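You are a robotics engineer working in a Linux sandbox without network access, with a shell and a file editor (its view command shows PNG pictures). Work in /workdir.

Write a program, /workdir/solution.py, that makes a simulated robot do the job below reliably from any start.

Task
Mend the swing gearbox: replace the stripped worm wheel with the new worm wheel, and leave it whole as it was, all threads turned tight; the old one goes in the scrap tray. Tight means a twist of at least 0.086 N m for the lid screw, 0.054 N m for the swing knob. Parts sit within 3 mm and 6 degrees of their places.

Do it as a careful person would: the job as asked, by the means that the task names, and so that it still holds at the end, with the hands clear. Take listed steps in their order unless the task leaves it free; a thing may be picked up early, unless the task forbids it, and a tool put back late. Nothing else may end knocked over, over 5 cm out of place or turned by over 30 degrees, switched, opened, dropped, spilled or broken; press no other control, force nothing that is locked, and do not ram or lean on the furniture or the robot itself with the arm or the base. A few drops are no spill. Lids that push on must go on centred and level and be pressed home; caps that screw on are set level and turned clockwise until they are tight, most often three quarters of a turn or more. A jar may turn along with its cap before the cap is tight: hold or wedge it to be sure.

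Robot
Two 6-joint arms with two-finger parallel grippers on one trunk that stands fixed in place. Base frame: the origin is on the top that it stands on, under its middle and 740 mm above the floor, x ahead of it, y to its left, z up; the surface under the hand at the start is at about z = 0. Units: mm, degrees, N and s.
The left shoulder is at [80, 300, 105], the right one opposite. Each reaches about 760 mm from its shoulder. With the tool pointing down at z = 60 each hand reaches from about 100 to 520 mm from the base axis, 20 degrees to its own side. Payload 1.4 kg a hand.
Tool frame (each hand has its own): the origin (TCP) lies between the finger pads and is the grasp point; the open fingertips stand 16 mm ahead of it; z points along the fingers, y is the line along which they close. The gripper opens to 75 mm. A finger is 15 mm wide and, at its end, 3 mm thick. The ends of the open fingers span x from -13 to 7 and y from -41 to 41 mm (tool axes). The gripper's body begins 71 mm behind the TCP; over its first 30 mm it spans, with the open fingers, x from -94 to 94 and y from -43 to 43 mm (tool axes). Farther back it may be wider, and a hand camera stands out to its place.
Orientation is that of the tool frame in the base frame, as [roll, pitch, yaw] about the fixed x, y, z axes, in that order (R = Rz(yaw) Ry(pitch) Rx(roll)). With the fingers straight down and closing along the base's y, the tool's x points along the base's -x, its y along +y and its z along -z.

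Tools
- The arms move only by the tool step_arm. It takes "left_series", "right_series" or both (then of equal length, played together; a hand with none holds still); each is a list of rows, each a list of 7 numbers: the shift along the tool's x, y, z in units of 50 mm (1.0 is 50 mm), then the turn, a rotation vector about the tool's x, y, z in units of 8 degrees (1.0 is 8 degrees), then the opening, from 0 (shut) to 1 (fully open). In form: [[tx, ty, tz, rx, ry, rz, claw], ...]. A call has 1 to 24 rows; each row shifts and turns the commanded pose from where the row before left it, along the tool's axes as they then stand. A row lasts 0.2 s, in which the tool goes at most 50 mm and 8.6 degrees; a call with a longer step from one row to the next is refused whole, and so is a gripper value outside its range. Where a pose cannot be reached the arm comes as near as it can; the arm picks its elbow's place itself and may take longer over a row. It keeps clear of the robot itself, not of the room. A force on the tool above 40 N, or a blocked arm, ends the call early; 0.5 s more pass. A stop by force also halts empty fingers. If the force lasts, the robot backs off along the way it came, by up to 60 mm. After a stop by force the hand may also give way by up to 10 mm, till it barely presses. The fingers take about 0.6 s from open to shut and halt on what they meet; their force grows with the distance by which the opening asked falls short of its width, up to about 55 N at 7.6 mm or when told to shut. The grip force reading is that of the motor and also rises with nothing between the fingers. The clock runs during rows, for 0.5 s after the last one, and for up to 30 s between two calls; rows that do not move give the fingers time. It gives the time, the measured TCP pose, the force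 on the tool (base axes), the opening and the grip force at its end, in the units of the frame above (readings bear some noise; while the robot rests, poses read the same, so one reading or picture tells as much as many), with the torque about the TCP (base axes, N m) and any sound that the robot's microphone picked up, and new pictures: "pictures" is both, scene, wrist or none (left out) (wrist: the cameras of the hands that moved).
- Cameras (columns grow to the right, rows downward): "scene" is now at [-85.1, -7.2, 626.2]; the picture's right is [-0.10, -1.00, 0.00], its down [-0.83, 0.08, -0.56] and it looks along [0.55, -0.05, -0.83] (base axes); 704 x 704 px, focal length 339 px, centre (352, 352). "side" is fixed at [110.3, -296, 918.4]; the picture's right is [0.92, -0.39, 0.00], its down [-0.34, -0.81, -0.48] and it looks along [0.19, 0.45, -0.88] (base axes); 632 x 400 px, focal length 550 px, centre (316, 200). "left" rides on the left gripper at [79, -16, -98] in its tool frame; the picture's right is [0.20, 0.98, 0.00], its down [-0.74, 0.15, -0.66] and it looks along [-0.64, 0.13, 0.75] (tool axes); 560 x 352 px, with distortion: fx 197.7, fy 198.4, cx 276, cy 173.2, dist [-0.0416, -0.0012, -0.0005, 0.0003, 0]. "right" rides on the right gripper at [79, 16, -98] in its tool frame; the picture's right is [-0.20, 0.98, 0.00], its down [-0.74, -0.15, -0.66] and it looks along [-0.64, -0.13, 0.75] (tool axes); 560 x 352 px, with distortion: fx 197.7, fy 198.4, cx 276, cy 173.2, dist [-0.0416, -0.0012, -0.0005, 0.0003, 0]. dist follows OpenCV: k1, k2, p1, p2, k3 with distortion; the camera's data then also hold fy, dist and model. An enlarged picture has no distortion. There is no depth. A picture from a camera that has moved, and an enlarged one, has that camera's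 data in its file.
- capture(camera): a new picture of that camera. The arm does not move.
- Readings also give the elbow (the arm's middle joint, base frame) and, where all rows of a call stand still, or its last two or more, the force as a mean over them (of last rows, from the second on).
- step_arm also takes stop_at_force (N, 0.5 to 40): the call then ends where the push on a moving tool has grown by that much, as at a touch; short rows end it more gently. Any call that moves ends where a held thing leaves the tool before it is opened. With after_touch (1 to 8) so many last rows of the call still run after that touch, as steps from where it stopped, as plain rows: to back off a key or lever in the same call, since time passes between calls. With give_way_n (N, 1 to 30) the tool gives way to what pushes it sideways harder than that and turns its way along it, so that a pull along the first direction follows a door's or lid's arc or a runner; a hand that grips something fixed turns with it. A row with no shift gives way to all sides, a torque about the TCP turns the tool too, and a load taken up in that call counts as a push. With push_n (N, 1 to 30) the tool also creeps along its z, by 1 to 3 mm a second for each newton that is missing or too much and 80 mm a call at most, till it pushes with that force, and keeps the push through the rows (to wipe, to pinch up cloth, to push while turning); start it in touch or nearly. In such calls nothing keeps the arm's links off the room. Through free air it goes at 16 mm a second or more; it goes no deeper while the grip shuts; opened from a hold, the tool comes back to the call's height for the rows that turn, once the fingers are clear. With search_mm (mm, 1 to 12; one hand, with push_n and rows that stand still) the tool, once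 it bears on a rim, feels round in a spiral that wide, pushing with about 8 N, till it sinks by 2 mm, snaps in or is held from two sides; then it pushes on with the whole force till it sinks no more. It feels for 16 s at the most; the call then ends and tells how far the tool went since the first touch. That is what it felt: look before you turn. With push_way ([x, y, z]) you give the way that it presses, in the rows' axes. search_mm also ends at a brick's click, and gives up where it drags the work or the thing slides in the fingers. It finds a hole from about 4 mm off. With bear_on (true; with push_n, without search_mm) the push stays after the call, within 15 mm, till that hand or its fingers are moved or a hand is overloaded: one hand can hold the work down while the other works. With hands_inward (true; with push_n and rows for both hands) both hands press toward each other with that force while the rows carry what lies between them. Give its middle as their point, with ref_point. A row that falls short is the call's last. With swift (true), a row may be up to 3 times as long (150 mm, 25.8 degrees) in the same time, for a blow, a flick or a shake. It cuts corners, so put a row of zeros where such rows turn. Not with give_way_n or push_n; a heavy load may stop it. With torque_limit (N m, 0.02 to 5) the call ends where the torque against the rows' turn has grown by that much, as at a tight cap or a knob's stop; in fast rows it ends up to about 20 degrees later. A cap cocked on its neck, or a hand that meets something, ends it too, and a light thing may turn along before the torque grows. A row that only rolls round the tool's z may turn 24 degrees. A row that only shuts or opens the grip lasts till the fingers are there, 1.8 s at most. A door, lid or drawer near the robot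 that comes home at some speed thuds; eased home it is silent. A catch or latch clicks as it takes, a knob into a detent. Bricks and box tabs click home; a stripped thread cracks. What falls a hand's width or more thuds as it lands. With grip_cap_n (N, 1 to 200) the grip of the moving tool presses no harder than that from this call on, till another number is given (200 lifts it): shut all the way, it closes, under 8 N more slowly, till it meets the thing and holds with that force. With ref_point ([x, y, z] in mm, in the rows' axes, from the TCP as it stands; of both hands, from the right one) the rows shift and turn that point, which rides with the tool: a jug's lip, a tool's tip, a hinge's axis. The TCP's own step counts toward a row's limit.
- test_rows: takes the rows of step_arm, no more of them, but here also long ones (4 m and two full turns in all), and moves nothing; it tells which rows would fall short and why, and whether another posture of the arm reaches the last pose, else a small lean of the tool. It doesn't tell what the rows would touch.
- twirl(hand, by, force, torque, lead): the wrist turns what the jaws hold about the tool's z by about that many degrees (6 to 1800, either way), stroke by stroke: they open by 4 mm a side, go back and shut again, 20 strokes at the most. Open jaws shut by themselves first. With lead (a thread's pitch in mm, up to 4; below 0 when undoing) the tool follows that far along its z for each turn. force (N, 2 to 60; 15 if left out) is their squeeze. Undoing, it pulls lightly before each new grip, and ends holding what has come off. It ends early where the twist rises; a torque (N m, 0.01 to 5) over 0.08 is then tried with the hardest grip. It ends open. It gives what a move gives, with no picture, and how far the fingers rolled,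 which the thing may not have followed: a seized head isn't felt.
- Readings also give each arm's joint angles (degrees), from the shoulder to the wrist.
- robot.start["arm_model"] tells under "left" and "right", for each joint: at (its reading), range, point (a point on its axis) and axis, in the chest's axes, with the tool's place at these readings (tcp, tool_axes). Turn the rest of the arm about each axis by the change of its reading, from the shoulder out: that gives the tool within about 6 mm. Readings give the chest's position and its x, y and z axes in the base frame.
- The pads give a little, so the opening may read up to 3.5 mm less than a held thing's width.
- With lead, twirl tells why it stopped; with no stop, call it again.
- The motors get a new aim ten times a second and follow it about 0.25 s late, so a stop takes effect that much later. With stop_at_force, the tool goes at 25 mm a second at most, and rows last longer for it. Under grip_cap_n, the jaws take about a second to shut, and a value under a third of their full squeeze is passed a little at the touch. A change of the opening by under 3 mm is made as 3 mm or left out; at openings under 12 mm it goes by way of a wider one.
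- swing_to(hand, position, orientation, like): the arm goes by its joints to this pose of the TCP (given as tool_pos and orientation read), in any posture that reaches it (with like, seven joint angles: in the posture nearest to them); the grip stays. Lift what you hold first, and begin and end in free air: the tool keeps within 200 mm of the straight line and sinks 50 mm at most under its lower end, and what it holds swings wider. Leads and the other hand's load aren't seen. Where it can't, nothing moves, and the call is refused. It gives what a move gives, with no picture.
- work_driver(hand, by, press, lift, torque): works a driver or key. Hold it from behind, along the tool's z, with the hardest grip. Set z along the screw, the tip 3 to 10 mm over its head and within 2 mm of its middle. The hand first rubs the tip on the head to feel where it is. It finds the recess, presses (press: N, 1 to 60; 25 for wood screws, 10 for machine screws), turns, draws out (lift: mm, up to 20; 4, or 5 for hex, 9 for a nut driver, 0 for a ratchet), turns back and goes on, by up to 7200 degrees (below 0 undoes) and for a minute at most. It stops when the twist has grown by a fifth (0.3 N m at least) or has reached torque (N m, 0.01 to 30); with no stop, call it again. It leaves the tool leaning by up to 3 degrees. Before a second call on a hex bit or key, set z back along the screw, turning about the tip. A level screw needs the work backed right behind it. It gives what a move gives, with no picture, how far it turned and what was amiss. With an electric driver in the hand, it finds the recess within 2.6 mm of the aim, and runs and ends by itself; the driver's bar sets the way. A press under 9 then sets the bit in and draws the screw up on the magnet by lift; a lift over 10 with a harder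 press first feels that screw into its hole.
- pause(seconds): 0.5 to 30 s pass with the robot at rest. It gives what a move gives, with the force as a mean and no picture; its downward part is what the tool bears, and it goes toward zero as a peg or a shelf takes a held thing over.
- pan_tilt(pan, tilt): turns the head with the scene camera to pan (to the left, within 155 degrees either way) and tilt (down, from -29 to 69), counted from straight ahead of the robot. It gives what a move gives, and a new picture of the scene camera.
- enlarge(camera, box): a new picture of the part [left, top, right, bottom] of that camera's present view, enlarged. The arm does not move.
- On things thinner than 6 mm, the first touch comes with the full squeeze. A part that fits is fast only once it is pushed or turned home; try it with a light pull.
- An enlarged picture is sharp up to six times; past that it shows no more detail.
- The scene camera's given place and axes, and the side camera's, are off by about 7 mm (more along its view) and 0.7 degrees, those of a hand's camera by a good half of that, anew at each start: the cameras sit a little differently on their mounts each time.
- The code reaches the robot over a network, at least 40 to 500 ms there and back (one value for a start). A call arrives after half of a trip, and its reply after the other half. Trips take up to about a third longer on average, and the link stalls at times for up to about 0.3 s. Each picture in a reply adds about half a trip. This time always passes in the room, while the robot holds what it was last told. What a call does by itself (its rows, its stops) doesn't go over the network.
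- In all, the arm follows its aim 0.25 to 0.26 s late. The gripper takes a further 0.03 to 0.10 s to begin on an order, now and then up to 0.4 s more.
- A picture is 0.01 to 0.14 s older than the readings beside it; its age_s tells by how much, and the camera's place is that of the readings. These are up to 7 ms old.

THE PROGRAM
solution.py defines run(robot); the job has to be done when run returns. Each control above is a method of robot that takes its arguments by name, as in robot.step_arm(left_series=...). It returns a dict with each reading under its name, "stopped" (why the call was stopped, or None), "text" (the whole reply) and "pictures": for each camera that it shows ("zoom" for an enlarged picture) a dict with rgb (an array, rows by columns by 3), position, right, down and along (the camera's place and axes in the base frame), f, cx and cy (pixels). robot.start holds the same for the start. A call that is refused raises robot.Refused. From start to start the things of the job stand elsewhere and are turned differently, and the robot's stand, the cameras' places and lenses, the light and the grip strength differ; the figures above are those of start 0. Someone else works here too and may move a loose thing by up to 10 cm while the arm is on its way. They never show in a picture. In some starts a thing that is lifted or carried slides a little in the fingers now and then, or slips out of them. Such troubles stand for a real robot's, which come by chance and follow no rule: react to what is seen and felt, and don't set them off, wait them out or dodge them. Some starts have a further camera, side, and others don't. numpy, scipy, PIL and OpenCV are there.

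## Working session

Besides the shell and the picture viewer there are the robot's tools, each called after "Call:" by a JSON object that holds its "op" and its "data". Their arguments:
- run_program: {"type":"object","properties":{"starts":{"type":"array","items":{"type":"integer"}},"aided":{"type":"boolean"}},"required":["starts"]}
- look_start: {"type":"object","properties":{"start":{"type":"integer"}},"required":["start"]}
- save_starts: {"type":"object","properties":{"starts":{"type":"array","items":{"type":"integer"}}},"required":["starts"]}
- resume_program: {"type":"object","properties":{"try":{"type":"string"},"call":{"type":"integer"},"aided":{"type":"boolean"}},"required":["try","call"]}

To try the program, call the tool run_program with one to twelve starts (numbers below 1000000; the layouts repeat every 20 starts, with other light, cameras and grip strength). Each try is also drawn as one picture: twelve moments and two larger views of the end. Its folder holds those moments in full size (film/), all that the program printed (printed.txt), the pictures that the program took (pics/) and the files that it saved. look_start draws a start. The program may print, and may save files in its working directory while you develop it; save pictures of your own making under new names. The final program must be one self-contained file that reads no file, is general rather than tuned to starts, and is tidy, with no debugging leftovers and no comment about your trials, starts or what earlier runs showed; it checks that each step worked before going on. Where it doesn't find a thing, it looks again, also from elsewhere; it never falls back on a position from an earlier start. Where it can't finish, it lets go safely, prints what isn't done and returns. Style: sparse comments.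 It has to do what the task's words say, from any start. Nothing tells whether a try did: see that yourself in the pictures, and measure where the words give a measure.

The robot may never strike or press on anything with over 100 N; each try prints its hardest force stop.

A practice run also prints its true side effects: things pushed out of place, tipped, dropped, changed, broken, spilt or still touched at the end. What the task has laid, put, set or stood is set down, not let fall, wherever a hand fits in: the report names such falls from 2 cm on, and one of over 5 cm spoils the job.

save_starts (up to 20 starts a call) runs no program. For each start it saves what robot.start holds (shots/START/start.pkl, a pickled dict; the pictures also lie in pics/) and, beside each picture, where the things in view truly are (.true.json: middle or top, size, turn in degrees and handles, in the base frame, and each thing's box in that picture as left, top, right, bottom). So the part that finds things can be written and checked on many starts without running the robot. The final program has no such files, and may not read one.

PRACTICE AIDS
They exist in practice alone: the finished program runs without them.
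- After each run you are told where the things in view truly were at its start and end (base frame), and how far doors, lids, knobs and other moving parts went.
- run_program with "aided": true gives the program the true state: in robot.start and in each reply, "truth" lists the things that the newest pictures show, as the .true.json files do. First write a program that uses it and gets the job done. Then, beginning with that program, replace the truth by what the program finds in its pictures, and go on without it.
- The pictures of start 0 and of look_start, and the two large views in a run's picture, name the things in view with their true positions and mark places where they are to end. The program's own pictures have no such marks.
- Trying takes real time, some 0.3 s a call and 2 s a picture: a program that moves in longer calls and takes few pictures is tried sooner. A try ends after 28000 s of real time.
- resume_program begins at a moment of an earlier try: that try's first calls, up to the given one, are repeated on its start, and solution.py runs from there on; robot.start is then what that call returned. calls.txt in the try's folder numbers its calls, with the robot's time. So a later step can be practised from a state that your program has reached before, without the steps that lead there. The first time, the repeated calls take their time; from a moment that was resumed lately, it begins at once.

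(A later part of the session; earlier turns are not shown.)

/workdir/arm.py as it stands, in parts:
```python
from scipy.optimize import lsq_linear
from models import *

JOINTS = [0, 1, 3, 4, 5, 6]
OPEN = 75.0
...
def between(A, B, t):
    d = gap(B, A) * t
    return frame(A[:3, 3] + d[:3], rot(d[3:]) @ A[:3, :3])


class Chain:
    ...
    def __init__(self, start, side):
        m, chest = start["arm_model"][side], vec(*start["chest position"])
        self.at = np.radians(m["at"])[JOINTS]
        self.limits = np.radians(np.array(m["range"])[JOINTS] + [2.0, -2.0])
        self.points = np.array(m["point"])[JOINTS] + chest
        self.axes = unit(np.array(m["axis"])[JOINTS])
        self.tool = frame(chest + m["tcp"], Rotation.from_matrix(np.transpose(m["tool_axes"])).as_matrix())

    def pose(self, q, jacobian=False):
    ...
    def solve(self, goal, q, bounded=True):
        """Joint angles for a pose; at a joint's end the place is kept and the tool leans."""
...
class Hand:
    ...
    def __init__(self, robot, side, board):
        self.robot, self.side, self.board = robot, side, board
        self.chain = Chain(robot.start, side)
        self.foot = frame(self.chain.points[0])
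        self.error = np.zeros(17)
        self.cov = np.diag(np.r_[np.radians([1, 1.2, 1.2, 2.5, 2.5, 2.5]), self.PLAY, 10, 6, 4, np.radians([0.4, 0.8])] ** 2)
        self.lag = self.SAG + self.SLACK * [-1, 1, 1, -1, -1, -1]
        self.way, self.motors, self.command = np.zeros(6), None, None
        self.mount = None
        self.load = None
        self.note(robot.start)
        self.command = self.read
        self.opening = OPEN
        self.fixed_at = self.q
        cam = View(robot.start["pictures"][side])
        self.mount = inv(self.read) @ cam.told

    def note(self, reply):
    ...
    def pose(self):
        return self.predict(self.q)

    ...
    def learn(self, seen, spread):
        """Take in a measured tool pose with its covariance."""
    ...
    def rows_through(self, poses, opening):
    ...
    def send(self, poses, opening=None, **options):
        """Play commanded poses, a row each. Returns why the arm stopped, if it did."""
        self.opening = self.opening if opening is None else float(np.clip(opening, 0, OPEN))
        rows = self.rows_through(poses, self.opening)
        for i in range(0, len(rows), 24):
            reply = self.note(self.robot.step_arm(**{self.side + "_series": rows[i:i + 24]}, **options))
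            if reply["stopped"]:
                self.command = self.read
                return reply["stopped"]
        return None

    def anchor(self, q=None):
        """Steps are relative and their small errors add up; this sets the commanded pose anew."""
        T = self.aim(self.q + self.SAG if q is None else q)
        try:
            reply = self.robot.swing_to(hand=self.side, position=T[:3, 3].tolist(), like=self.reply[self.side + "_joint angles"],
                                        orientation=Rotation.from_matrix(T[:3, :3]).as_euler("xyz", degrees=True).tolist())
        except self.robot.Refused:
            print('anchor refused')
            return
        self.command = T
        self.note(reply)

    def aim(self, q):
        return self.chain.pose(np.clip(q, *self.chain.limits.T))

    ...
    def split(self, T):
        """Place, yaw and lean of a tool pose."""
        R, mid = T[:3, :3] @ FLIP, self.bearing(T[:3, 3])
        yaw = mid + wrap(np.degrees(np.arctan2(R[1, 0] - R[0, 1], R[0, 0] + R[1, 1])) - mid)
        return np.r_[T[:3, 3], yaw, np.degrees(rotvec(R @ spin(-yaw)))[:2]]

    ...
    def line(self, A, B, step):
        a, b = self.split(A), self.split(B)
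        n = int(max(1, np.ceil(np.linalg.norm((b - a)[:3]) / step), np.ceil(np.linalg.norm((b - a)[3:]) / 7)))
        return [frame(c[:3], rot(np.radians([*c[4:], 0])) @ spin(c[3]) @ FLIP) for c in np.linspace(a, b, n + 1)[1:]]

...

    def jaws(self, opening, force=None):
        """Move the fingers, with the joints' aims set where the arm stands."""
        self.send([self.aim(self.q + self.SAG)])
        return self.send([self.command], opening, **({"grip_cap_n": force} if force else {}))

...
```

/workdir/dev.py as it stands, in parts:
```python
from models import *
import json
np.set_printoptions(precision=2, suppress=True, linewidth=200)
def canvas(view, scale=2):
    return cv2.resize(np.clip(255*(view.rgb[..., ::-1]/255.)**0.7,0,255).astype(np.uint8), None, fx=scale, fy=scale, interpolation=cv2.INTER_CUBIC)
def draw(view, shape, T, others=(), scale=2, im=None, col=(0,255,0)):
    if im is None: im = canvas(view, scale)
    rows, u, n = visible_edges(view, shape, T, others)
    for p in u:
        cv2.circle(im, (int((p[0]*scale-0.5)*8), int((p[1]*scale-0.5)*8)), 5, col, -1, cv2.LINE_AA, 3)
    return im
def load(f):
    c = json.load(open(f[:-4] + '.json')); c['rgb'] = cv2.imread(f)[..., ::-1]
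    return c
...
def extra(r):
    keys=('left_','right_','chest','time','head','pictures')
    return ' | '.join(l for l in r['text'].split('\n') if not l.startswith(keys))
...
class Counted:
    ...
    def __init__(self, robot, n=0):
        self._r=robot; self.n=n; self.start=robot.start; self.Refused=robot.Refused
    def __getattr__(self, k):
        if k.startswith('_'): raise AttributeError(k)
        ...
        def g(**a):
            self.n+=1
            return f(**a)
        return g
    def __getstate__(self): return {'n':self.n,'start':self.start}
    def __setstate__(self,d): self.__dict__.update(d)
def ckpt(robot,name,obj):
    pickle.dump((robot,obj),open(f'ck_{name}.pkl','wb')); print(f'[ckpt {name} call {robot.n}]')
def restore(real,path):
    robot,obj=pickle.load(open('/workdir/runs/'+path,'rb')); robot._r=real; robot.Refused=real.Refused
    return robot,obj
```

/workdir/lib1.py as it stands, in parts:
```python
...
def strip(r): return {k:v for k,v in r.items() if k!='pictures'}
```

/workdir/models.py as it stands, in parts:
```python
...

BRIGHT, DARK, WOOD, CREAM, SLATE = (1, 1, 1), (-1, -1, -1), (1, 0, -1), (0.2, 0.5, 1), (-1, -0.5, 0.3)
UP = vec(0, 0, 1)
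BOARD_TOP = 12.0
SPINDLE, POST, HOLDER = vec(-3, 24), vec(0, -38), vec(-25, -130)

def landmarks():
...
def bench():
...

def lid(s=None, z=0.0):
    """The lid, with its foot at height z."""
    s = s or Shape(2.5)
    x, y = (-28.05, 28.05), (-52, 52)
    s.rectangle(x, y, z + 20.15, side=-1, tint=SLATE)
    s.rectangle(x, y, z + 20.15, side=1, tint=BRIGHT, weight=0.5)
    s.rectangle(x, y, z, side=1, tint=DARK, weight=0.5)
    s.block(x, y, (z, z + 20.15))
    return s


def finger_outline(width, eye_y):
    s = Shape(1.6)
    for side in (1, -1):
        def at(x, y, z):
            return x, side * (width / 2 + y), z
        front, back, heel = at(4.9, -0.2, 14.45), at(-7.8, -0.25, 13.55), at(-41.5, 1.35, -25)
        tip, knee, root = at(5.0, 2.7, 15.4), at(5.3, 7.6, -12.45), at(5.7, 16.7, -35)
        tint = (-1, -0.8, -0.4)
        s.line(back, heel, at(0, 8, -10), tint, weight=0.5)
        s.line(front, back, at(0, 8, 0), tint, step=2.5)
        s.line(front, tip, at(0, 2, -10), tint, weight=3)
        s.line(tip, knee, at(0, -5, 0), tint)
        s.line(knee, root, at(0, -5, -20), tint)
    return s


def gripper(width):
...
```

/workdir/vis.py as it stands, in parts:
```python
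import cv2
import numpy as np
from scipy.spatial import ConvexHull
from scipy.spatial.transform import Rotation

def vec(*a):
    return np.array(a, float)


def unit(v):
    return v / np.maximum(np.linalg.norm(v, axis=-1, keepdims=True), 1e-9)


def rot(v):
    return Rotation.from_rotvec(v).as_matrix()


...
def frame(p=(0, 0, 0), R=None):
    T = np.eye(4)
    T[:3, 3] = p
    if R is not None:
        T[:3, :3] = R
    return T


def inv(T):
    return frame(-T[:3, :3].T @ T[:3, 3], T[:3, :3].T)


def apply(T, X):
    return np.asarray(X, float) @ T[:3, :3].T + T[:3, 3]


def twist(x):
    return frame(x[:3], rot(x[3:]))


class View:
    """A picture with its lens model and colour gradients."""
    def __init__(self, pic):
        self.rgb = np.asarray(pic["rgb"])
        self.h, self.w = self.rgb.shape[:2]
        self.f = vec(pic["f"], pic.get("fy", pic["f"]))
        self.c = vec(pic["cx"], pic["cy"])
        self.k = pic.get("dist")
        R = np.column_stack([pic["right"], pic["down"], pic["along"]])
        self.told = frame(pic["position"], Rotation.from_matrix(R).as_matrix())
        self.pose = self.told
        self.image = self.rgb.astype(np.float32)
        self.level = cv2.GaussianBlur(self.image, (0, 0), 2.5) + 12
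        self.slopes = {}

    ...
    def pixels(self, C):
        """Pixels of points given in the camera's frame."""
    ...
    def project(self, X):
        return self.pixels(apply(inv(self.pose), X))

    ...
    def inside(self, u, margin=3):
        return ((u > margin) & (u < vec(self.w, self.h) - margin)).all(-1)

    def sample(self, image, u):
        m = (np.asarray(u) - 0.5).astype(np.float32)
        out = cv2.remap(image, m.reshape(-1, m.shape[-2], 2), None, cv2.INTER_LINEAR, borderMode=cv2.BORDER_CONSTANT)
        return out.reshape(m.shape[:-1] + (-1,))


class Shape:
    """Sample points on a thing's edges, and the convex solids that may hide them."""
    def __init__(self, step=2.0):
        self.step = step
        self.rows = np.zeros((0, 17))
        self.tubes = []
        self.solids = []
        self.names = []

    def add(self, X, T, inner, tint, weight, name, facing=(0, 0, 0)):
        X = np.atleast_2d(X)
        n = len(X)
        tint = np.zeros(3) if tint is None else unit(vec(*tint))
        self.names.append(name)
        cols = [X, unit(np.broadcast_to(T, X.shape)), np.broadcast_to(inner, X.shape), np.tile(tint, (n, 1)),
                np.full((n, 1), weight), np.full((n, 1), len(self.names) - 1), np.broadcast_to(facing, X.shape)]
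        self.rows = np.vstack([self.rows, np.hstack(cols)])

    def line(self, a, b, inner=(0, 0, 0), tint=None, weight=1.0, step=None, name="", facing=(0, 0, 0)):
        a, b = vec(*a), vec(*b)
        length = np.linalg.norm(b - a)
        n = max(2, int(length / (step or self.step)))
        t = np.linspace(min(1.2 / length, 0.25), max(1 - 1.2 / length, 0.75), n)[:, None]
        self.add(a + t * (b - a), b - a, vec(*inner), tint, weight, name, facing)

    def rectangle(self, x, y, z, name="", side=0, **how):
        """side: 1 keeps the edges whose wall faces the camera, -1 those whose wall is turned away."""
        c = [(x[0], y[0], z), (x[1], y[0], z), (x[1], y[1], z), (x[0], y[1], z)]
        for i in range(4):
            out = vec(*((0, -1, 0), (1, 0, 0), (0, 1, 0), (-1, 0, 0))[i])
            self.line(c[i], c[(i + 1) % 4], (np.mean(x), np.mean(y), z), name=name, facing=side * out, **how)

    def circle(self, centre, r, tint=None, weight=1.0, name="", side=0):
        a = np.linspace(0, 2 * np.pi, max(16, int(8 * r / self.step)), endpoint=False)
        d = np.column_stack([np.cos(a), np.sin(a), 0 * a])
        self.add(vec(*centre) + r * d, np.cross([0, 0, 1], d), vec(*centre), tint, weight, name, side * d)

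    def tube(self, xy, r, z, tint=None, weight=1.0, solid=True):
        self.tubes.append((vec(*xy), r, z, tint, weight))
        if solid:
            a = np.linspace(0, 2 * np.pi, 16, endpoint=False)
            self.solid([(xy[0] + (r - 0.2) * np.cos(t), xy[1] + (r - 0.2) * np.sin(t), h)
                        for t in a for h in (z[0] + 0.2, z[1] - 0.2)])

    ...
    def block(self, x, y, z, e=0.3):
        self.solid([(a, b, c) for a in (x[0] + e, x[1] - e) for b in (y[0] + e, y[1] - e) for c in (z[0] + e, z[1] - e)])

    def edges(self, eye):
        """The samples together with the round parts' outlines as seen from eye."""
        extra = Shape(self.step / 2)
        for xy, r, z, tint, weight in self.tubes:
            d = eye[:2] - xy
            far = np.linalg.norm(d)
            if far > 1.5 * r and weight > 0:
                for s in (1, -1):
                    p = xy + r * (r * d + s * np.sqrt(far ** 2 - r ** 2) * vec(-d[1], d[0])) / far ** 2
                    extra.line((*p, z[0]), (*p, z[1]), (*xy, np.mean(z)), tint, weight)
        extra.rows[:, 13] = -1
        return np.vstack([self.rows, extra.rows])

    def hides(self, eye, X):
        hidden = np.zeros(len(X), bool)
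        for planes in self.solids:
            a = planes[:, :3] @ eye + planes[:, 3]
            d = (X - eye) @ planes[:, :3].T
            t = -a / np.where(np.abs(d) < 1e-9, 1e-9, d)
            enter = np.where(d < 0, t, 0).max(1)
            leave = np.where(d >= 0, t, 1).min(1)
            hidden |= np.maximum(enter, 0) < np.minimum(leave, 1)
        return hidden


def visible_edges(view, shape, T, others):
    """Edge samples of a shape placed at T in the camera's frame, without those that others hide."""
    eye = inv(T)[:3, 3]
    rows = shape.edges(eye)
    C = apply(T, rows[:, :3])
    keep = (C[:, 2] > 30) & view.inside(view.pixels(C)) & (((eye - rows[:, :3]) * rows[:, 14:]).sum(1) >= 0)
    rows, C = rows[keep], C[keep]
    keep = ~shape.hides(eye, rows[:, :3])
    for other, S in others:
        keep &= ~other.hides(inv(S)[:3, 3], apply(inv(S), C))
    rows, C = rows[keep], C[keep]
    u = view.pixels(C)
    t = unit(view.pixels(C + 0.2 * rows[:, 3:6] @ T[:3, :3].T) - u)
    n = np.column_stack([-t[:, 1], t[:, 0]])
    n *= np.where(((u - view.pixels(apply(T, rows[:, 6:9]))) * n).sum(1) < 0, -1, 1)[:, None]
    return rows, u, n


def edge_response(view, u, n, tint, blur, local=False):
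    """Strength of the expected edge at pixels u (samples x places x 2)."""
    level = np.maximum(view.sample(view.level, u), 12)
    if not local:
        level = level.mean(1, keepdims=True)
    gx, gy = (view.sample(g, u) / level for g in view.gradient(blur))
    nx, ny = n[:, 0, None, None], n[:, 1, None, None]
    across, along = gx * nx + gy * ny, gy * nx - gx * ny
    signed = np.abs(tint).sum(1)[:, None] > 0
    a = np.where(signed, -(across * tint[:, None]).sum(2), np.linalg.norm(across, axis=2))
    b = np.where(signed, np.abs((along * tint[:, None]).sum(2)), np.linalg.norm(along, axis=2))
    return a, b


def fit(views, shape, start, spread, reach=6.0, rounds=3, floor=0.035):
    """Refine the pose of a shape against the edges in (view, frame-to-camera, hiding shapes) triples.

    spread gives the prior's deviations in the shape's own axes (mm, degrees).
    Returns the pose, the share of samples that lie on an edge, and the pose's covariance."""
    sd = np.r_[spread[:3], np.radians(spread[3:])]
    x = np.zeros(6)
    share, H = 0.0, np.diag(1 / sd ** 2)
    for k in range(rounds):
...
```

```bash
cd /workdir && mkdir -p old && cp vis.py models.py arm.py ex.py dev.py old/ && python3 - <<'EOF'
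s=open('vis.py').read()
s=s.replace("import cv2\nimport numpy as np\n","import cv2\nimport numpy as np\nfrom scipy.optimize import lsq_linear\n")
s=s.replace('''        self.pose = self.told
        self.image''','''        self.pose, self.covers = self.told, []
        self.image''')
s=s.replace("        self.names = []\n","").replace("        self.names.append(name)\n","")
s=s.replace("np.zeros((0, 17))","np.zeros((0, 16))")
s=s.replace("tint, weight, name, facing=(0, 0, 0)):","tint, weight, facing):")
s=s.replace("np.full((n, 1), weight), np.full((n, 1), len(self.names) - 1), np.broadcast_to","np.full((n, 1), weight), np.broadcast_to")
s=s.replace('step=None, name="", facing','step=None, facing').replace("tint, weight, name, facing)","tint, weight, facing)")
s=s.replace('z, name="", side=0','z, side=0').replace("name=name, facing","facing").replace('weight=1.0, name="", side=0','weight=1.0, side=0').replace("tint, weight, name, side * d","tint, weight, side * d")
s=s.replace("        extra.rows[:, 13] = -1\n","")
s=s.replace('''    def hides(self, eye, X):''','''    def among(self, things):
        """This shape, hidden in part by other shapes that stand at given poses."""
        s = Shape(self.step)
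        s.rows, s.tubes = self.rows, self.tubes
        s.solids = self.solids + [planes @ inv(T) for shape, T in things for planes in shape.solids]
        return s

    def hides(self, eye, X):''')
a=s.index("def visible_edges"); b=s.index("def edge_response")
s=s[:a]+'''def visible_edges(view, shape, T):
    """Edge samples of a shape at T that the view shows, their pixels and their outward normals."""
    A = inv(view.pose) @ T
    eye = inv(A)[:3, 3]
    rows = shape.edges(eye)
    C = apply(A, rows[:, :3])
    rows = rows[(C[:, 2] > 30) & view.inside(view.pixels(C)) & (((eye - rows[:, :3]) * rows[:, 13:]).sum(1) >= 0)]
    rows = rows[~shape.among([(s, inv(T) @ S) for s, S in view.covers]).hides(eye, rows[:, :3])]
    u = view.pixels(apply(A, rows[:, :3]))
    t = unit(view.pixels(apply(A, rows[:, :3] + 0.2 * rows[:, 3:6])) - u)
    n = np.column_stack([-t[:, 1], t[:, 0]])
    n *= np.where(((u - view.pixels(apply(A, rows[:, 6:9]))) * n).sum(1) < 0, -1, 1)[:, None]
    return rows, u, n


'''+s[b:]
a=s.index("def fit(")
s=s[:a]+'''def fit(view, shape, start, spread, reach=6.0, rounds=3, floor=0.035):
    """Refine a shape's pose against the edges in a view.

    spread gives the prior's deviations in the shape's own axes (mm, degrees).
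    Returns the pose, the share of samples that lie on an edge, and the pose's covariance."""
    sd = np.r_[spread[:3], np.radians(spread[3:])]
    x, h = np.zeros(6), vec(0.01, 0.01, 0.01, 1e-4, 1e-4, 1e-4)
    for k in range(rounds):
        r = max(2.5, reach / 2 ** k)
        steps = np.arange(-r, r + 0.01, 0.5)
        rows, u, n = visible_edges(view, shape, start @ twist(x))
        if len(rows) < 12:
            return start, 0.0, np.diag(sd ** 2)
        a, b = edge_response(view, u[:, None] + steps[:, None] * n[:, None], n, rows[:, 9:12], 1.0 if r < 8 else 1.5)
        mid, lo, hi = a[:, 1:-1], a[:, :-2], a[:, 2:]
        power = np.where((mid >= lo) & (mid > hi) & (mid > floor) & (mid > 1.5 * b[:, 1:-1]), mid, 0)
        place = steps[1:-1] + 0.25 * (lo - hi) / np.minimum(lo - 2 * mid + hi, -1e-6)
        best = np.argsort(-power, 1)[:, :3]
        strength = np.minimum(np.take_along_axis(power, best, 1) / (5 * floor), 1)
        place, weight = np.clip(np.take_along_axis(place, best, 1), -r, r), rows[:, 12]
        moved = [((view.project(apply(start @ twist(x + h * e), rows[:, :3])) - u) * n).sum(1) for e in np.eye(6)]
        J, dx = np.column_stack(moved) / h, np.zeros(6)
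        for s in np.geomspace(r / 2, max(0.6, r / 5), 8):
            miss = place - (J @ dx)[:, None]
            p = strength * np.exp(-0.5 * (miss / s) ** 2)
            w = weight[:, None] * p / (p.sum(1, keepdims=True) + 0.3) / (4 * s * s)
            H = J.T @ (J * w.sum(1)[:, None]) + np.diag(1 / sd ** 2)
            dx += np.linalg.solve(H, J.T @ (w * miss).sum(1) - (x + dx) / sd ** 2)
        x += dx
    near = (np.abs(place - (J @ dx)[:, None]) < 1.0) & (strength > 0)
    return start @ twist(x), float(weight @ near.any(1) / weight.sum()), np.linalg.inv(H)


def edge_scores(view, shape, T, moves, blur):
    """How well a shape's edges show after each of many small moves (4 x 4, applied after T)."""
    rows, _, n = visible_edges(view, shape, T)
    if len(rows) < 12:
        return np.zeros(len(moves))
    pick = np.linspace(0, len(rows) - 1, min(len(rows), 200)).astype(int)
    rows, n, X = rows[pick], n[pick], apply(T, rows[pick, :3])
    u = view.project(np.einsum("kij,nj->nki", moves[:, :3, :3], X) + moves[:, :3, 3])
    a, b = edge_response(view, u, n, rows[:, 9:12], blur, True)
    return rows[:, 12] @ np.clip(a - b, 0, 0.2) / rows[:, 12].sum()


def grid(reach, step):
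    g = np.arange(-reach, reach + 0.01, step)
    return np.stack(np.meshgrid(g, g), -1).reshape(-1, 2)


def sweep(view, shape, T, reach, rolls=(0,), blur=2.0):
    """Coarse search for a shape over small turns of the camera, up to reach pixels."""
    shifts = grid(reach, blur)
    turns = np.tile(np.eye(4), (len(shifts), 1, 1))
    turns[:, :3, :3] = rot(np.column_stack([-shifts[:, 1], shifts[:, 0], 0 * shifts[:, 0]]) / view.f[0])
    turns = view.pose @ turns @ inv(view.pose)
    found = []
    for roll in rolls:
        S = frame(T[:3, 3], rot(np.radians(roll) * unit(T[:3, 3] - view.pose[:3, 3])) @ T[:3, :3])
        score = edge_scores(view, shape, S, turns, blur) * (1 - 0.15 * (shifts ** 2).sum(1) / reach ** 2)
        found.append((score.max(), turns[score.argmax()] @ S))
    return max(found, key=lambda f: f[0])[1]


def slide(view, shape, poses, reach, step):
    """Coarse search for a shape over level shifts of the given poses, up to reach mm."""
    shifts = grid(reach, step)
    moves = np.tile(np.eye(4), (len(shifts), 1, 1))
    moves[:, :2, 3] = shifts
    found = []
    for T in poses:
        blur = round(float(np.clip(0.7 * step * view.f[0] / np.linalg.norm(T[:3, 3] - view.pose[:3, 3]), 1, 4)))
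        score = edge_scores(view, shape, T, moves, blur)
        found.append((score.max(), moves[score.argmax()] @ T))
    return [T for _, T in sorted(found, key=lambda f: -f[0])]
'''
open('vis.py','w').write(s)

s=open('models.py').read()
a=s.index("def lid("); b=s.index("def finger_outline")
s=s[:a]+'''def housing():
    """The open housing, in the board's frame."""
    s = Shape(2.0)
    s.rectangle((-27.95, 27.95), (-51.95, 51.95), 32.75)
    s.rectangle((-22.6, 22.6), (-46.6, 46.6), 37.6, weight=0.5)
    s.block((-28, 28), (-52, 52), (12, 32.5))
    s.step = 1.0
    s.circle((*POST, 50.3), 5.6)
    s.tube(POST, 5.6, (33, 50.3), weight=0.5)
    s.tube(SPINDLE, 2.75, (33, SPINDLE_TOP), weight=0)
    return s


def spindle():
    s = Shape(0.4)
    s.circle((*SPINDLE, 55.7), 3.5)
    s.circle((*SPINDLE, SPINDLE_TOP), 1.7, weight=0.5)
    s.tube(SPINDLE, 2.73, (57.5, SPINDLE_TOP - 1))
    return s


def lid():
    s = Shape(2.0)
    x, y = (-28.05, 28.05), (-52, 52)
    s.rectangle(x, y, 20.15, side=-1, tint=SLATE)
    s.rectangle(x, y, 20.15, side=1, tint=BRIGHT, weight=0.5)
    s.rectangle(x, y, 0, side=1, tint=DARK, weight=0.5)
    s.block(x, y, (0, 20.15))
    s.circle((*SPINDLE, 20.15), 5.2, weight=0.5)
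    s.tube(POST, 8.5, (20.2, 39), weight=0)
    return s


def screw():
    """The thumb screw's head."""
    s = Shape(0.6)
    s.circle((0, 0, 15.5), 8.15)
    s.tube((0, 0), 8.4, (0.5, 15), weight=0.5)
    return s


def knob():
    s = Shape(0.6)
    s.circle((0, 0, 26), 10.73, tint=SLATE)
    s.tube((0, 0), 11.2, (12.4, 25.5), weight=0.3)
    s.circle((0, 0, 12.4), 11.25, side=1, weight=0.2)
    s.circle((0, 0, 0), 7.3, side=1, tint=DARK)
    s.tube((0, 0), 7.3, (0, 12.4), tint=DARK)
    return s


def wheel():
    s = Shape(0.6)
    s.circle((0, 0, 20.8), 3.92, tint=DARK, weight=2)
    s.circle((0, 0, 20.8), 8.5, side=1, weight=0.3)
    s.circle((0, 0, 20.3), 9.0, side=-1)
    s.circle((0, 0, 7.8), 9.0, side=1)
    s.tube((0, 0), 9.0, (7.8, 20.3))
    s.tube((0, 0), 14.5, (0, 7.7), weight=0)
    return s


def tray():
    s = Shape(3.0)
    for k in (1, -1):
        s.line((-42, 37.5 * k, 20.5), (42, 37.5 * k, 20.5), tint=RED)
        s.line((50 * k, -30, 20.5), (50 * k, 30, 20.5), tint=RED)
    s.block((-49, 49), (-36.5, 36.5), (0, 20))
    return s


'''+s[b:]
s=s.replace("def finger_outline(width, eye_y):","def finger_outline(width):")
s=s.replace("BRIGHT, DARK, WOOD, CREAM, SLATE = (1, 1, 1), (-1, -1, -1), (1, 0, -1), (0.2, 0.5, 1), (-1, -0.5, 0.3)","BRIGHT, DARK, WOOD, CREAM = (1, 1, 1), (-1, -1, -1), (1, 0, -1), (0.2, 0.5, 1)\nSLATE, RED = (-1, -0.5, 0.3), (0.5, -1, 0)")
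s=s.replace("BOARD_TOP = 12.0\n","BOARD_TOP, WHEEL_SEAT, LID_SEAT, SCREW_SEAT, KNOB_SEAT, SPINDLE_TOP = 12.0, 27.0, 32.6, 53.0, 56.0, 67.5\n")
open('models.py','w').write(s)

s=open('arm.py').read()
s=s.replace("from scipy.optimize import lsq_linear\n","")
s=s.replace("        self.limits = np.radians(np.array(m[\"range\"])[JOINTS] + [2.0, -2.0])\n","        self.limits = np.radians(np.array(m[\"range\"])[JOINTS] + [2.0, -2.0])\n        self.limits[2, 0] += np.radians(10)\n")
s=s.replace('''        self.mount = None
        self.load = None
''','''        self.load = []
''')
s=s.replace('''        cam = View(robot.start["pictures"][side])
        self.mount = inv(self.read) @ cam.told
''','''        self.mount = self.told_mount = inv(self.read) @ View(robot.start["pictures"][side]).told
''')
s=s.replace('''        self.opening = self.opening if opening is None else float(np.clip(opening, 0, OPEN))
        rows = self.rows_through(poses, self.opening)
        for i''','''        self.opening = self.opening if opening is None else float(np.clip(opening, 0, OPEN))
        return self.play(self.rows_through(poses, self.opening), **options)

    def play(self, rows, **options):
        for i''')
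s=s.replace('''    def anchor(self, q=None):''','''    def anchor(self):''').replace("self.aim(self.q + self.SAG if q is None else q)","self.aim(self.q + self.SAG)").replace("            print('anchor refused')\n","            log('anchor refused')\n")
s=s.replace("np.ceil(np.linalg.norm((b - a)[3:]) / 7)))","np.ceil(np.linalg.norm((b - a)[3:]) / 7.9)))")
a=s.index("    def jaws(self")
s=s[:a]+'''    def shut(self, force):
        """Grip, with the joints' aims set where the arm stands."""
        rows = self.rows_through([self.aim(self.q + self.SAG)], self.opening)
        self.opening = 0.0
        return self.play(rows + self.rows_through([self.command], 0.0), grip_cap_n=force)

    def release(self, opening):
        self.load = []
        self.send([self.command], opening)
        self.anchor()

    def picture(self, box=None):
        if box is None:
            view = View(self.robot.capture(camera=self.side)["pictures"][self.side])
        else:
            view = View(self.robot.enlarge(camera=self.side, box=[float(v) for v in box])["pictures"]["zoom"])
        return self.place(view)

    def place(self, view):
        """Put a picture where the hand's camera now is thought to be."""
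        tool = self.pose
        view.pose = tool @ self.mount @ inv(self.read @ self.told_mount) @ view.told
        view.covers = [(gripper(self.width), tool)] + [(shape, tool @ T) for shape, T in self.load]
        return view

    def fix(self, view, things, wide=False):
        """Measure the true pose against the board; False if the board wasn't recognised."""
        scene, here = bench().among(things), np.eye(4)
        share = 0.0
        if not wide:
            found, share, cov = fit(view, scene, here, (2, 2, 2, 0.6, 0.6, 0.6), reach=5)
        if share < 0.72:
            marks = landmarks().among(things)
            S = sweep(view, marks, here, 30 if wide else 12, (-6, -3, 0, 3, 6) if wide else (0,))
            S = fit(view, marks, S, (12, 12, 12, 4, 4, 4), reach=16, rounds=4)[0]
            other = fit(view, scene, S, (3, 3, 3, 1, 1, 1), reach=4)
            if other[1] > share + 0.03:
                found, share, cov = other
        self.share = share  # dev
        if share < 0.58:
            return False
        tool = inv(found) @ self.pose
        A = np.eye(6)
        A[:3, 3:] = np.cross(np.eye(3), tool[:3, 3]).T
        self.learn(tool, A @ cov @ A.T + np.diag(vec(0.05, 0.05, 0.05, 3e-4, 3e-4, 3e-4) ** 2))
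        self.place(view)
        return True

    def calibrate(self):
        """Find where the camera sits by the outline of the fingers."""
        seen = []
        for opening in (50, OPEN):
            self.send([self.command] * 4, opening)
            view = self.picture((176, 105, 376, 231))
            view.pose, view.covers = inv(self.read) @ view.told, []
            seen.append((view, finger_outline(self.width)))
        T = frame(apply(sweep(*seen[-1], np.eye(4), 42, blur=3.0), 10 * UP) - 10 * UP)
        T = fit(*seen[-1], T, (4, 3, 4, 0.2, 0.2, 0.2), reach=16, rounds=4)[0]
        fits = [fit(*pair, T, (2, 2, 2, 0.1, 0.1, 0.1), reach=4) for pair in seen]
        log('calib', [(f[0][:3, 3], round(f[1], 2)) for f in fits])
        if min(f[1] for f in fits) < 0.6:
            return False
        self.mount = inv(between(fits[0][0], fits[1][0], 0.5)) @ self.told_mount
        return True
'''
s=s.replace("from models import *\n","from models import *\nfrom devlog import log\n")
open('arm.py','w').write(s)
EOF
cat > devlog.py <<'EOF'
import numpy as np
np.set_printoptions(precision=2, suppress=True, linewidth=200)
class L:
    robot=None; file=None
def log(*a):
    if L.file is None: L.file=open('log.txt','a',buffering=1)
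    n=getattr(L.robot,'n','')
    print(n,*[(f'{x:.2f}' if isinstance(x,float) else x) for x in a],file=L.file)
EOF
python3 - <<'EOF'
s=open('/workdir/dev.py').read()
s=s.replace('''def draw(view, shape, T, others=(), scale=2, im=None, col=(0,255,0)):''','''def draw(view, shape, T, scale=2, im=None, col=(0,255,0)):''').replace("visible_edges(view, shape, T, others)","visible_edges(view, shape, T)")
s=s.replace('''            self.n+=1
            return f(**a)''','''            self.n+=1
            r=f(**a)
            if isinstance(r,dict):
                if r.get('truth') and r.get('pictures'): self.truth.update({t['name']:t for t in r['truth']})
                e=' '.join(l for l in extra(r).split(' | ') if 'joints allow' not in l and not l.startswith(('truth','stopped')) and l.strip())
                if k!='enlarge' and k!='capture' and (e or r.get('stopped')): log('   >>',k,r.get('stopped') or '',e[:200])
            return r''')
s=s.replace("self.Refused=robot.Refused\n    def __getattr__","self.Refused=robot.Refused; self.truth={}; L.robot=self\n    def __getattr__")
s=s.replace("return {'n':self.n,'start':self.start}","return {'n':self.n,'start':self.start,'truth':self.truth}")
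s=s.replace("robot.Refused=real.Refused\n","robot.Refused=real.Refused; L.robot=robot\n")
s=s.replace("print(f'[ckpt {name} call {robot.n}]')","log(f'[ckpt {name} call {robot.n}]')")
s=s.replace("import json\n","import json\nfrom devlog import *\n")
open('/workdir/dev.py','w').write(s)
EOF
cat > t17.py <<'EOF'
# offline: board location and loose things from the start picture
from dev import *
import glob
for s in range(20):
    st=pickle.load(open(f'shots/{s}/start.pkl','rb')); v=View(st['pictures']['scene'])
    T=json.load(open(glob.glob(f'shots/{s}/pics/*scene.true.json')[0])); T=T if isinstance(T,list) else T.get('things',T)
    d={t['name']:np.array(t['centre']) for t in T}
    def col(p):
        u=v.project(p); return v.sample(cv2.blur(v.image,(3,3)),u[None,None])[0,0].round().astype(int)
    G=d['gearbox lid']*[1,1,0]
    print(s,'wood',col(G+[60,-120,12]),'mat',col(G+[-120,0,0]),'tray',col(d['scrap tray']*[1,1,0]+[0,0,16]),'lid',col(G+[5,-5,52]),st['head pan, tilt'])
EOF
python3 t17.py
```

```text
Traceback (most recent call last):
  File "/workdir/t17.py", line 7, in <module>
    d={t['name']:np.array(t['centre']) for t in T}
                          ~^^^^^^^^^^
KeyError: 'centre'
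```

```bash
cd /workdir && ls && cat vis.py
```

```text
__pycache__
arm.py
arm_v1.py
bundle.py
dev.py
devlog.py
ex.py
fits.pkl
fits2.pkl
kin.py
lay.py
lib0.py
lib1.py
models.py
mont.py
mounts.pkl
old
pics
plot.py
runs
shots
solution.py
start0
t1.py
t10.py
t11.py
t12.py
t13.py
t14.py
t15.py
t16.py
t17.py
t2.py
t3.py
t4.py
t5.py
t6.py
t7.py
t8.py
t9.py
vis.py
import cv2
import numpy as np
from scipy.optimize import lsq_linear
from scipy.spatial import ConvexHull
from scipy.spatial.transform import Rotation


def vec(*a):
    return np.array(a, float)


def unit(v):
    return v / np.maximum(np.linalg.norm(v, axis=-1, keepdims=True), 1e-9)


def rot(v):
    return Rotation.from_rotvec(v).as_matrix()


def rotvec(R):
    return Rotation.from_matrix(R).as_rotvec()


def frame(p=(0, 0, 0), R=None):
    T = np.eye(4)
    T[:3, 3] = p
    if R is not None:
        T[:3, :3] = R
    return T


def inv(T):
    return frame(-T[:3, :3].T @ T[:3, 3], T[:3, :3].T)


def apply(T, X):
    return np.asarray(X, float) @ T[:3, :3].T + T[:3, 3]


def twist(x):
    return frame(x[:3], rot(x[3:]))


class View:
    """A picture with its lens model and colour gradients."""

    def __init__(self, pic):
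        self.rgb = np.asarray(pic["rgb"])
        self.h, self.w = self.rgb.shape[:2]
        self.f = vec(pic["f"], pic.get("fy", pic["f"]))
        self.c = vec(pic["cx"], pic["cy"])
        self.k = pic.get("dist")
        R = np.column_stack([pic["right"], pic["down"], pic["along"]])
        self.told = frame(pic["position"], Rotation.from_matrix(R).as_matrix())
        self.pose, self.covers = self.told, []
        self.image = self.rgb.astype(np.float32)
        self.level = cv2.GaussianBlur(self.image, (0, 0), 2.5) + 12
        self.slopes = {}

    def gradient(self, blur):
        if blur not in self.slopes:
            g = cv2.GaussianBlur(self.image, (0, 0), blur)
            self.slopes[blur] = [cv2.Sobel(g, cv2.CV_32F, *d) * (blur + 0.5) / 3.2 for d in ((1, 0), (0, 1))]
        return self.slopes[blur]

    def pixels(self, C):
        """Pixels of points given in the camera's frame."""
        a = C[..., :2] / np.maximum(C[..., 2:], 1.0)
        if self.k is not None:
            k1, k2, p1, p2 = self.k[:4]
            x, y = a[..., 0], a[..., 1]
            r = np.minimum(x * x + y * y, 4.0)
            s = 1 + k1 * r + k2 * r * r
            a = np.stack([x * s + 2 * p1 * x * y + p2 * (r + 2 * x * x),
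                          y * s + p1 * (r + 2 * y * y) + 2 * p2 * x * y], -1)
        return a * self.f + self.c

    def project(self, X):
        return self.pixels(apply(inv(self.pose), X))

    def on_plane(self, u, z):
        a = (np.asarray(u, float) - self.c) / self.f
        b = a.copy()
        for _ in range(6):
            ray = np.concatenate([b, np.ones_like(b[..., :1])], -1)
            b = b + a - (self.pixels(ray * 100) - self.c) / self.f
        d = np.concatenate([b, np.ones_like(b[..., :1])], -1) @ self.pose[:3, :3].T
        o = self.pose[:3, 3]
        return o + d * ((z - o[2]) / d[..., 2:])

    def inside(self, u, margin=3):
        return ((u > margin) & (u < vec(self.w, self.h) - margin)).all(-1)

    def sample(self, image, u):
        m = (np.asarray(u) - 0.5).astype(np.float32)
        out = cv2.remap(image, m.reshape(-1, m.shape[-2], 2), None, cv2.INTER_LINEAR, borderMode=cv2.BORDER_CONSTANT)
        return out.reshape(m.shape[:-1] + (-1,))


class Shape:
    """Sample points on a thing's edges, and the convex solids that may hide them."""

    def __init__(self, step=2.0):
        self.step = step
        self.rows = np.zeros((0, 16))
        self.tubes = []
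        self.solids = []

    def add(self, X, T, inner, tint, weight, facing):
        X = np.atleast_2d(X)
        n = len(X)
        tint = np.zeros(3) if tint is None else unit(vec(*tint))
        cols = [X, unit(np.broadcast_to(T, X.shape)), np.broadcast_to(inner, X.shape), np.tile(tint, (n, 1)),
                np.full((n, 1), weight), np.broadcast_to(facing, X.shape)]
        self.rows = np.vstack([self.rows, np.hstack(cols)])

    def line(self, a, b, inner=(0, 0, 0), tint=None, weight=1.0, step=None, facing=(0, 0, 0)):
        a, b = vec(*a), vec(*b)
        length = np.linalg.norm(b - a)
        n = max(2, int(length / (step or self.step)))
        t = np.linspace(min(1.2 / length, 0.25), max(1 - 1.2 / length, 0.75), n)[:, None]
        self.add(a + t * (b - a), b - a, vec(*inner), tint, weight, facing)

    def rectangle(self, x, y, z, side=0, **how):
        """side: 1 keeps the edges whose wall faces the camera, -1 those whose wall is turned away."""
        c = [(x[0], y[0], z), (x[1], y[0], z), (x[1], y[1], z), (x[0], y[1], z)]
        for i in range(4):
            out = vec(*((0, -1, 0), (1, 0, 0), (0, 1, 0), (-1, 0, 0))[i])
            self.line(c[i], c[(i + 1) % 4], (np.mean(x), np.mean(y), z), facing=side * out, **how)

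    def circle(self, centre, r, tint=None, weight=1.0, side=0):
        a = np.linspace(0, 2 * np.pi, max(16, int(8 * r / self.step)), endpoint=False)
        d = np.column_stack([np.cos(a), np.sin(a), 0 * a])
        self.add(vec(*centre) + r * d, np.cross([0, 0, 1], d), vec(*centre), tint, weight, side * d)

    def tube(self, xy, r, z, tint=None, weight=1.0, solid=True):
        self.tubes.append((vec(*xy), r, z, tint, weight))
        if solid:
            a = np.linspace(0, 2 * np.pi, 16, endpoint=False)
            self.solid([(xy[0] + (r - 0.2) * np.cos(t), xy[1] + (r - 0.2) * np.sin(t), h)
                        for t in a for h in (z[0] + 0.2, z[1] - 0.2)])

    def solid(self, corners):
        self.solids.append(np.unique(ConvexHull(np.array(corners, float)).equations.round(5), axis=0))

    def block(self, x, y, z, e=0.3):
        self.solid([(a, b, c) for a in (x[0] + e, x[1] - e) for b in (y[0] + e, y[1] - e) for c in (z[0] + e, z[1] - e)])

    def edges(self, eye):
        """The samples together with the round parts' outlines as seen from eye."""
        extra = Shape(self.step / 2)
        for xy, r, z, tint, weight in self.tubes:
            d = eye[:2] - xy
            far = np.linalg.norm(d)
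            if far > 1.5 * r and weight > 0:
                for s in (1, -1):
                    p = xy + r * (r * d + s * np.sqrt(far ** 2 - r ** 2) * vec(-d[1], d[0])) / far ** 2
                    extra.line((*p, z[0]), (*p, z[1]), (*xy, np.mean(z)), tint, weight)
        return np.vstack([self.rows, extra.rows])

    def among(self, things):
        """This shape, hidden in part by other shapes that stand at given poses."""
        s = Shape(self.step)
        s.rows, s.tubes = self.rows, self.tubes
        s.solids = self.solids + [planes @ inv(T) for shape, T in things for planes in shape.solids]
        return s

    def hides(self, eye, X):
        hidden = np.zeros(len(X), bool)
        for planes in self.solids:
            a = planes[:, :3] @ eye + planes[:, 3]
            d = (X - eye) @ planes[:, :3].T
            t = -a / np.where(np.abs(d) < 1e-9, 1e-9, d)
            enter = np.where(d < 0, t, 0).max(1)
            leave = np.where(d >= 0, t, 1).min(1)
            hidden |= np.maximum(enter, 0) < np.minimum(leave, 1)
        return hidden


def visible_edges(view, shape, T):
    """Edge samples of a shape at T that the view shows, their pixels and their outward normals."""
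    A = inv(view.pose) @ T
    eye = inv(A)[:3, 3]
    rows = shape.edges(eye)
    C = apply(A, rows[:, :3])
    rows = rows[(C[:, 2] > 30) & view.inside(view.pixels(C)) & (((eye - rows[:, :3]) * rows[:, 13:]).sum(1) >= 0)]
    rows = rows[~shape.among([(s, inv(T) @ S) for s, S in view.covers]).hides(eye, rows[:, :3])]
    u = view.pixels(apply(A, rows[:, :3]))
    t = unit(view.pixels(apply(A, rows[:, :3] + 0.2 * rows[:, 3:6])) - u)
    n = np.column_stack([-t[:, 1], t[:, 0]])
    n *= np.where(((u - view.pixels(apply(A, rows[:, 6:9]))) * n).sum(1) < 0, -1, 1)[:, None]
    return rows, u, n


def edge_response(view, u, n, tint, blur, local=False):
    """Strength of the expected edge at pixels u (samples x places x 2)."""
    level = np.maximum(view.sample(view.level, u), 12)
    if not local:
        level = level.mean(1, keepdims=True)
    gx, gy = (view.sample(g, u) / level for g in view.gradient(blur))
    nx, ny = n[:, 0, None, None], n[:, 1, None, None]
    across, along = gx * nx + gy * ny, gy * nx - gx * ny
    signed = np.abs(tint).sum(1)[:, None] > 0
    a = np.where(signed, -(across * tint[:, None]).sum(2), np.linalg.norm(across, axis=2))
    b = np.where(signed, np.abs((along * tint[:, None]).sum(2)), np.linalg.norm(along, axis=2))
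    return a, b


def fit(view, shape, start, spread, reach=6.0, rounds=3, floor=0.035):
    """Refine a shape's pose against the edges in a view.

    spread gives the prior's deviations in the shape's own axes (mm, degrees).
    Returns the pose, the share of samples that lie on an edge, and the pose's covariance."""
    sd = np.r_[spread[:3], np.radians(spread[3:])]
    x, h = np.zeros(6), vec(0.01, 0.01, 0.01, 1e-4, 1e-4, 1e-4)
    for k in range(rounds):
        r = max(2.5, reach / 2 ** k)
        steps = np.arange(-r, r + 0.01, 0.5)
        rows, u, n = visible_edges(view, shape, start @ twist(x))
        if len(rows) < 12:
            return start, 0.0, np.diag(sd ** 2)
        a, b = edge_response(view, u[:, None] + steps[:, None] * n[:, None], n, rows[:, 9:12], 1.0 if r < 8 else 1.5)
        mid, lo, hi = a[:, 1:-1], a[:, :-2], a[:, 2:]
        power = np.where((mid >= lo) & (mid > hi) & (mid > floor) & (mid > 1.5 * b[:, 1:-1]), mid, 0)
        place = steps[1:-1] + 0.25 * (lo - hi) / np.minimum(lo - 2 * mid + hi, -1e-6)
        best = np.argsort(-power, 1)[:, :3]
        strength = np.minimum(np.take_along_axis(power, best, 1) / (5 * floor), 1)
        place, weight = np.clip(np.take_along_axis(place, best, 1), -r, r), rows[:, 12]
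        moved = [((view.project(apply(start @ twist(x + h * e), rows[:, :3])) - u) * n).sum(1) for e in np.eye(6)]
        J, dx = np.column_stack(moved) / h, np.zeros(6)
        for s in np.geomspace(r / 2, max(0.6, r / 5), 8):
            miss = place - (J @ dx)[:, None]
            p = strength * np.exp(-0.5 * (miss / s) ** 2)
            w = weight[:, None] * p / (p.sum(1, keepdims=True) + 0.3) / (4 * s * s)
            H = J.T @ (J * w.sum(1)[:, None]) + np.diag(1 / sd ** 2)
            dx += np.linalg.solve(H, J.T @ (w * miss).sum(1) - (x + dx) / sd ** 2)
        x += dx
    near = (np.abs(place - (J @ dx)[:, None]) < 1.0) & (strength > 0)
    return start @ twist(x), float(weight @ near.any(1) / weight.sum()), np.linalg.inv(H)


def edge_scores(view, shape, T, moves, blur):
    """How well a shape's edges show after each of many small moves (4 x 4, applied after T)."""
    rows, _, n = visible_edges(view, shape, T)
    if len(rows) < 12:
        return np.zeros(len(moves))
    pick = np.linspace(0, len(rows) - 1, min(len(rows), 200)).astype(int)
    rows, n, X = rows[pick], n[pick], apply(T, rows[pick, :3])
    u = view.project(np.einsum("kij,nj->nki", moves[:, :3, :3], X) + moves[:, :3, 3])
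    a, b = edge_response(view, u, n, rows[:, 9:12], blur, True)
    return rows[:, 12] @ np.clip(a - b, 0, 0.2) / rows[:, 12].sum()


def grid(reach, step):
    g = np.arange(-reach, reach + 0.01, step)
    return np.stack(np.meshgrid(g, g), -1).reshape(-1, 2)


def sweep(view, shape, T, reach, rolls=(0,), blur=2.0):
    """Coarse search for a shape over small turns of the camera, up to reach pixels."""
    shifts = grid(reach, blur)
    turns = np.tile(np.eye(4), (len(shifts), 1, 1))
    turns[:, :3, :3] = rot(np.column_stack([-shifts[:, 1], shifts[:, 0], 0 * shifts[:, 0]]) / view.f[0])
    turns = view.pose @ turns @ inv(view.pose)
    found = []
    for roll in rolls:
        S = frame(T[:3, 3], rot(np.radians(roll) * unit(T[:3, 3] - view.pose[:3, 3])) @ T[:3, :3])
        score = edge_scores(view, shape, S, turns, blur) * (1 - 0.15 * (shifts ** 2).sum(1) / reach ** 2)
        found.append((score.max(), turns[score.argmax()] @ S))
    return max(found, key=lambda f: f[0])[1]


def slide(view, shape, poses, reach, step):
    """Coarse search for a shape over level shifts of the given poses, up to reach mm."""
    shifts = grid(reach, step)
    moves = np.tile(np.eye(4), (len(shifts), 1, 1))
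    moves[:, :2, 3] = shifts
    found = []
    for T in poses:
        blur = round(float(np.clip(0.7 * step * view.f[0] / np.linalg.norm(T[:3, 3] - view.pose[:3, 3]), 1, 4)))
        score = edge_scores(view, shape, T, moves, blur)
        found.append((score.max(), moves[score.argmax()] @ T))
    return [T for _, T in sorted(found, key=lambda f: -f[0])]
```

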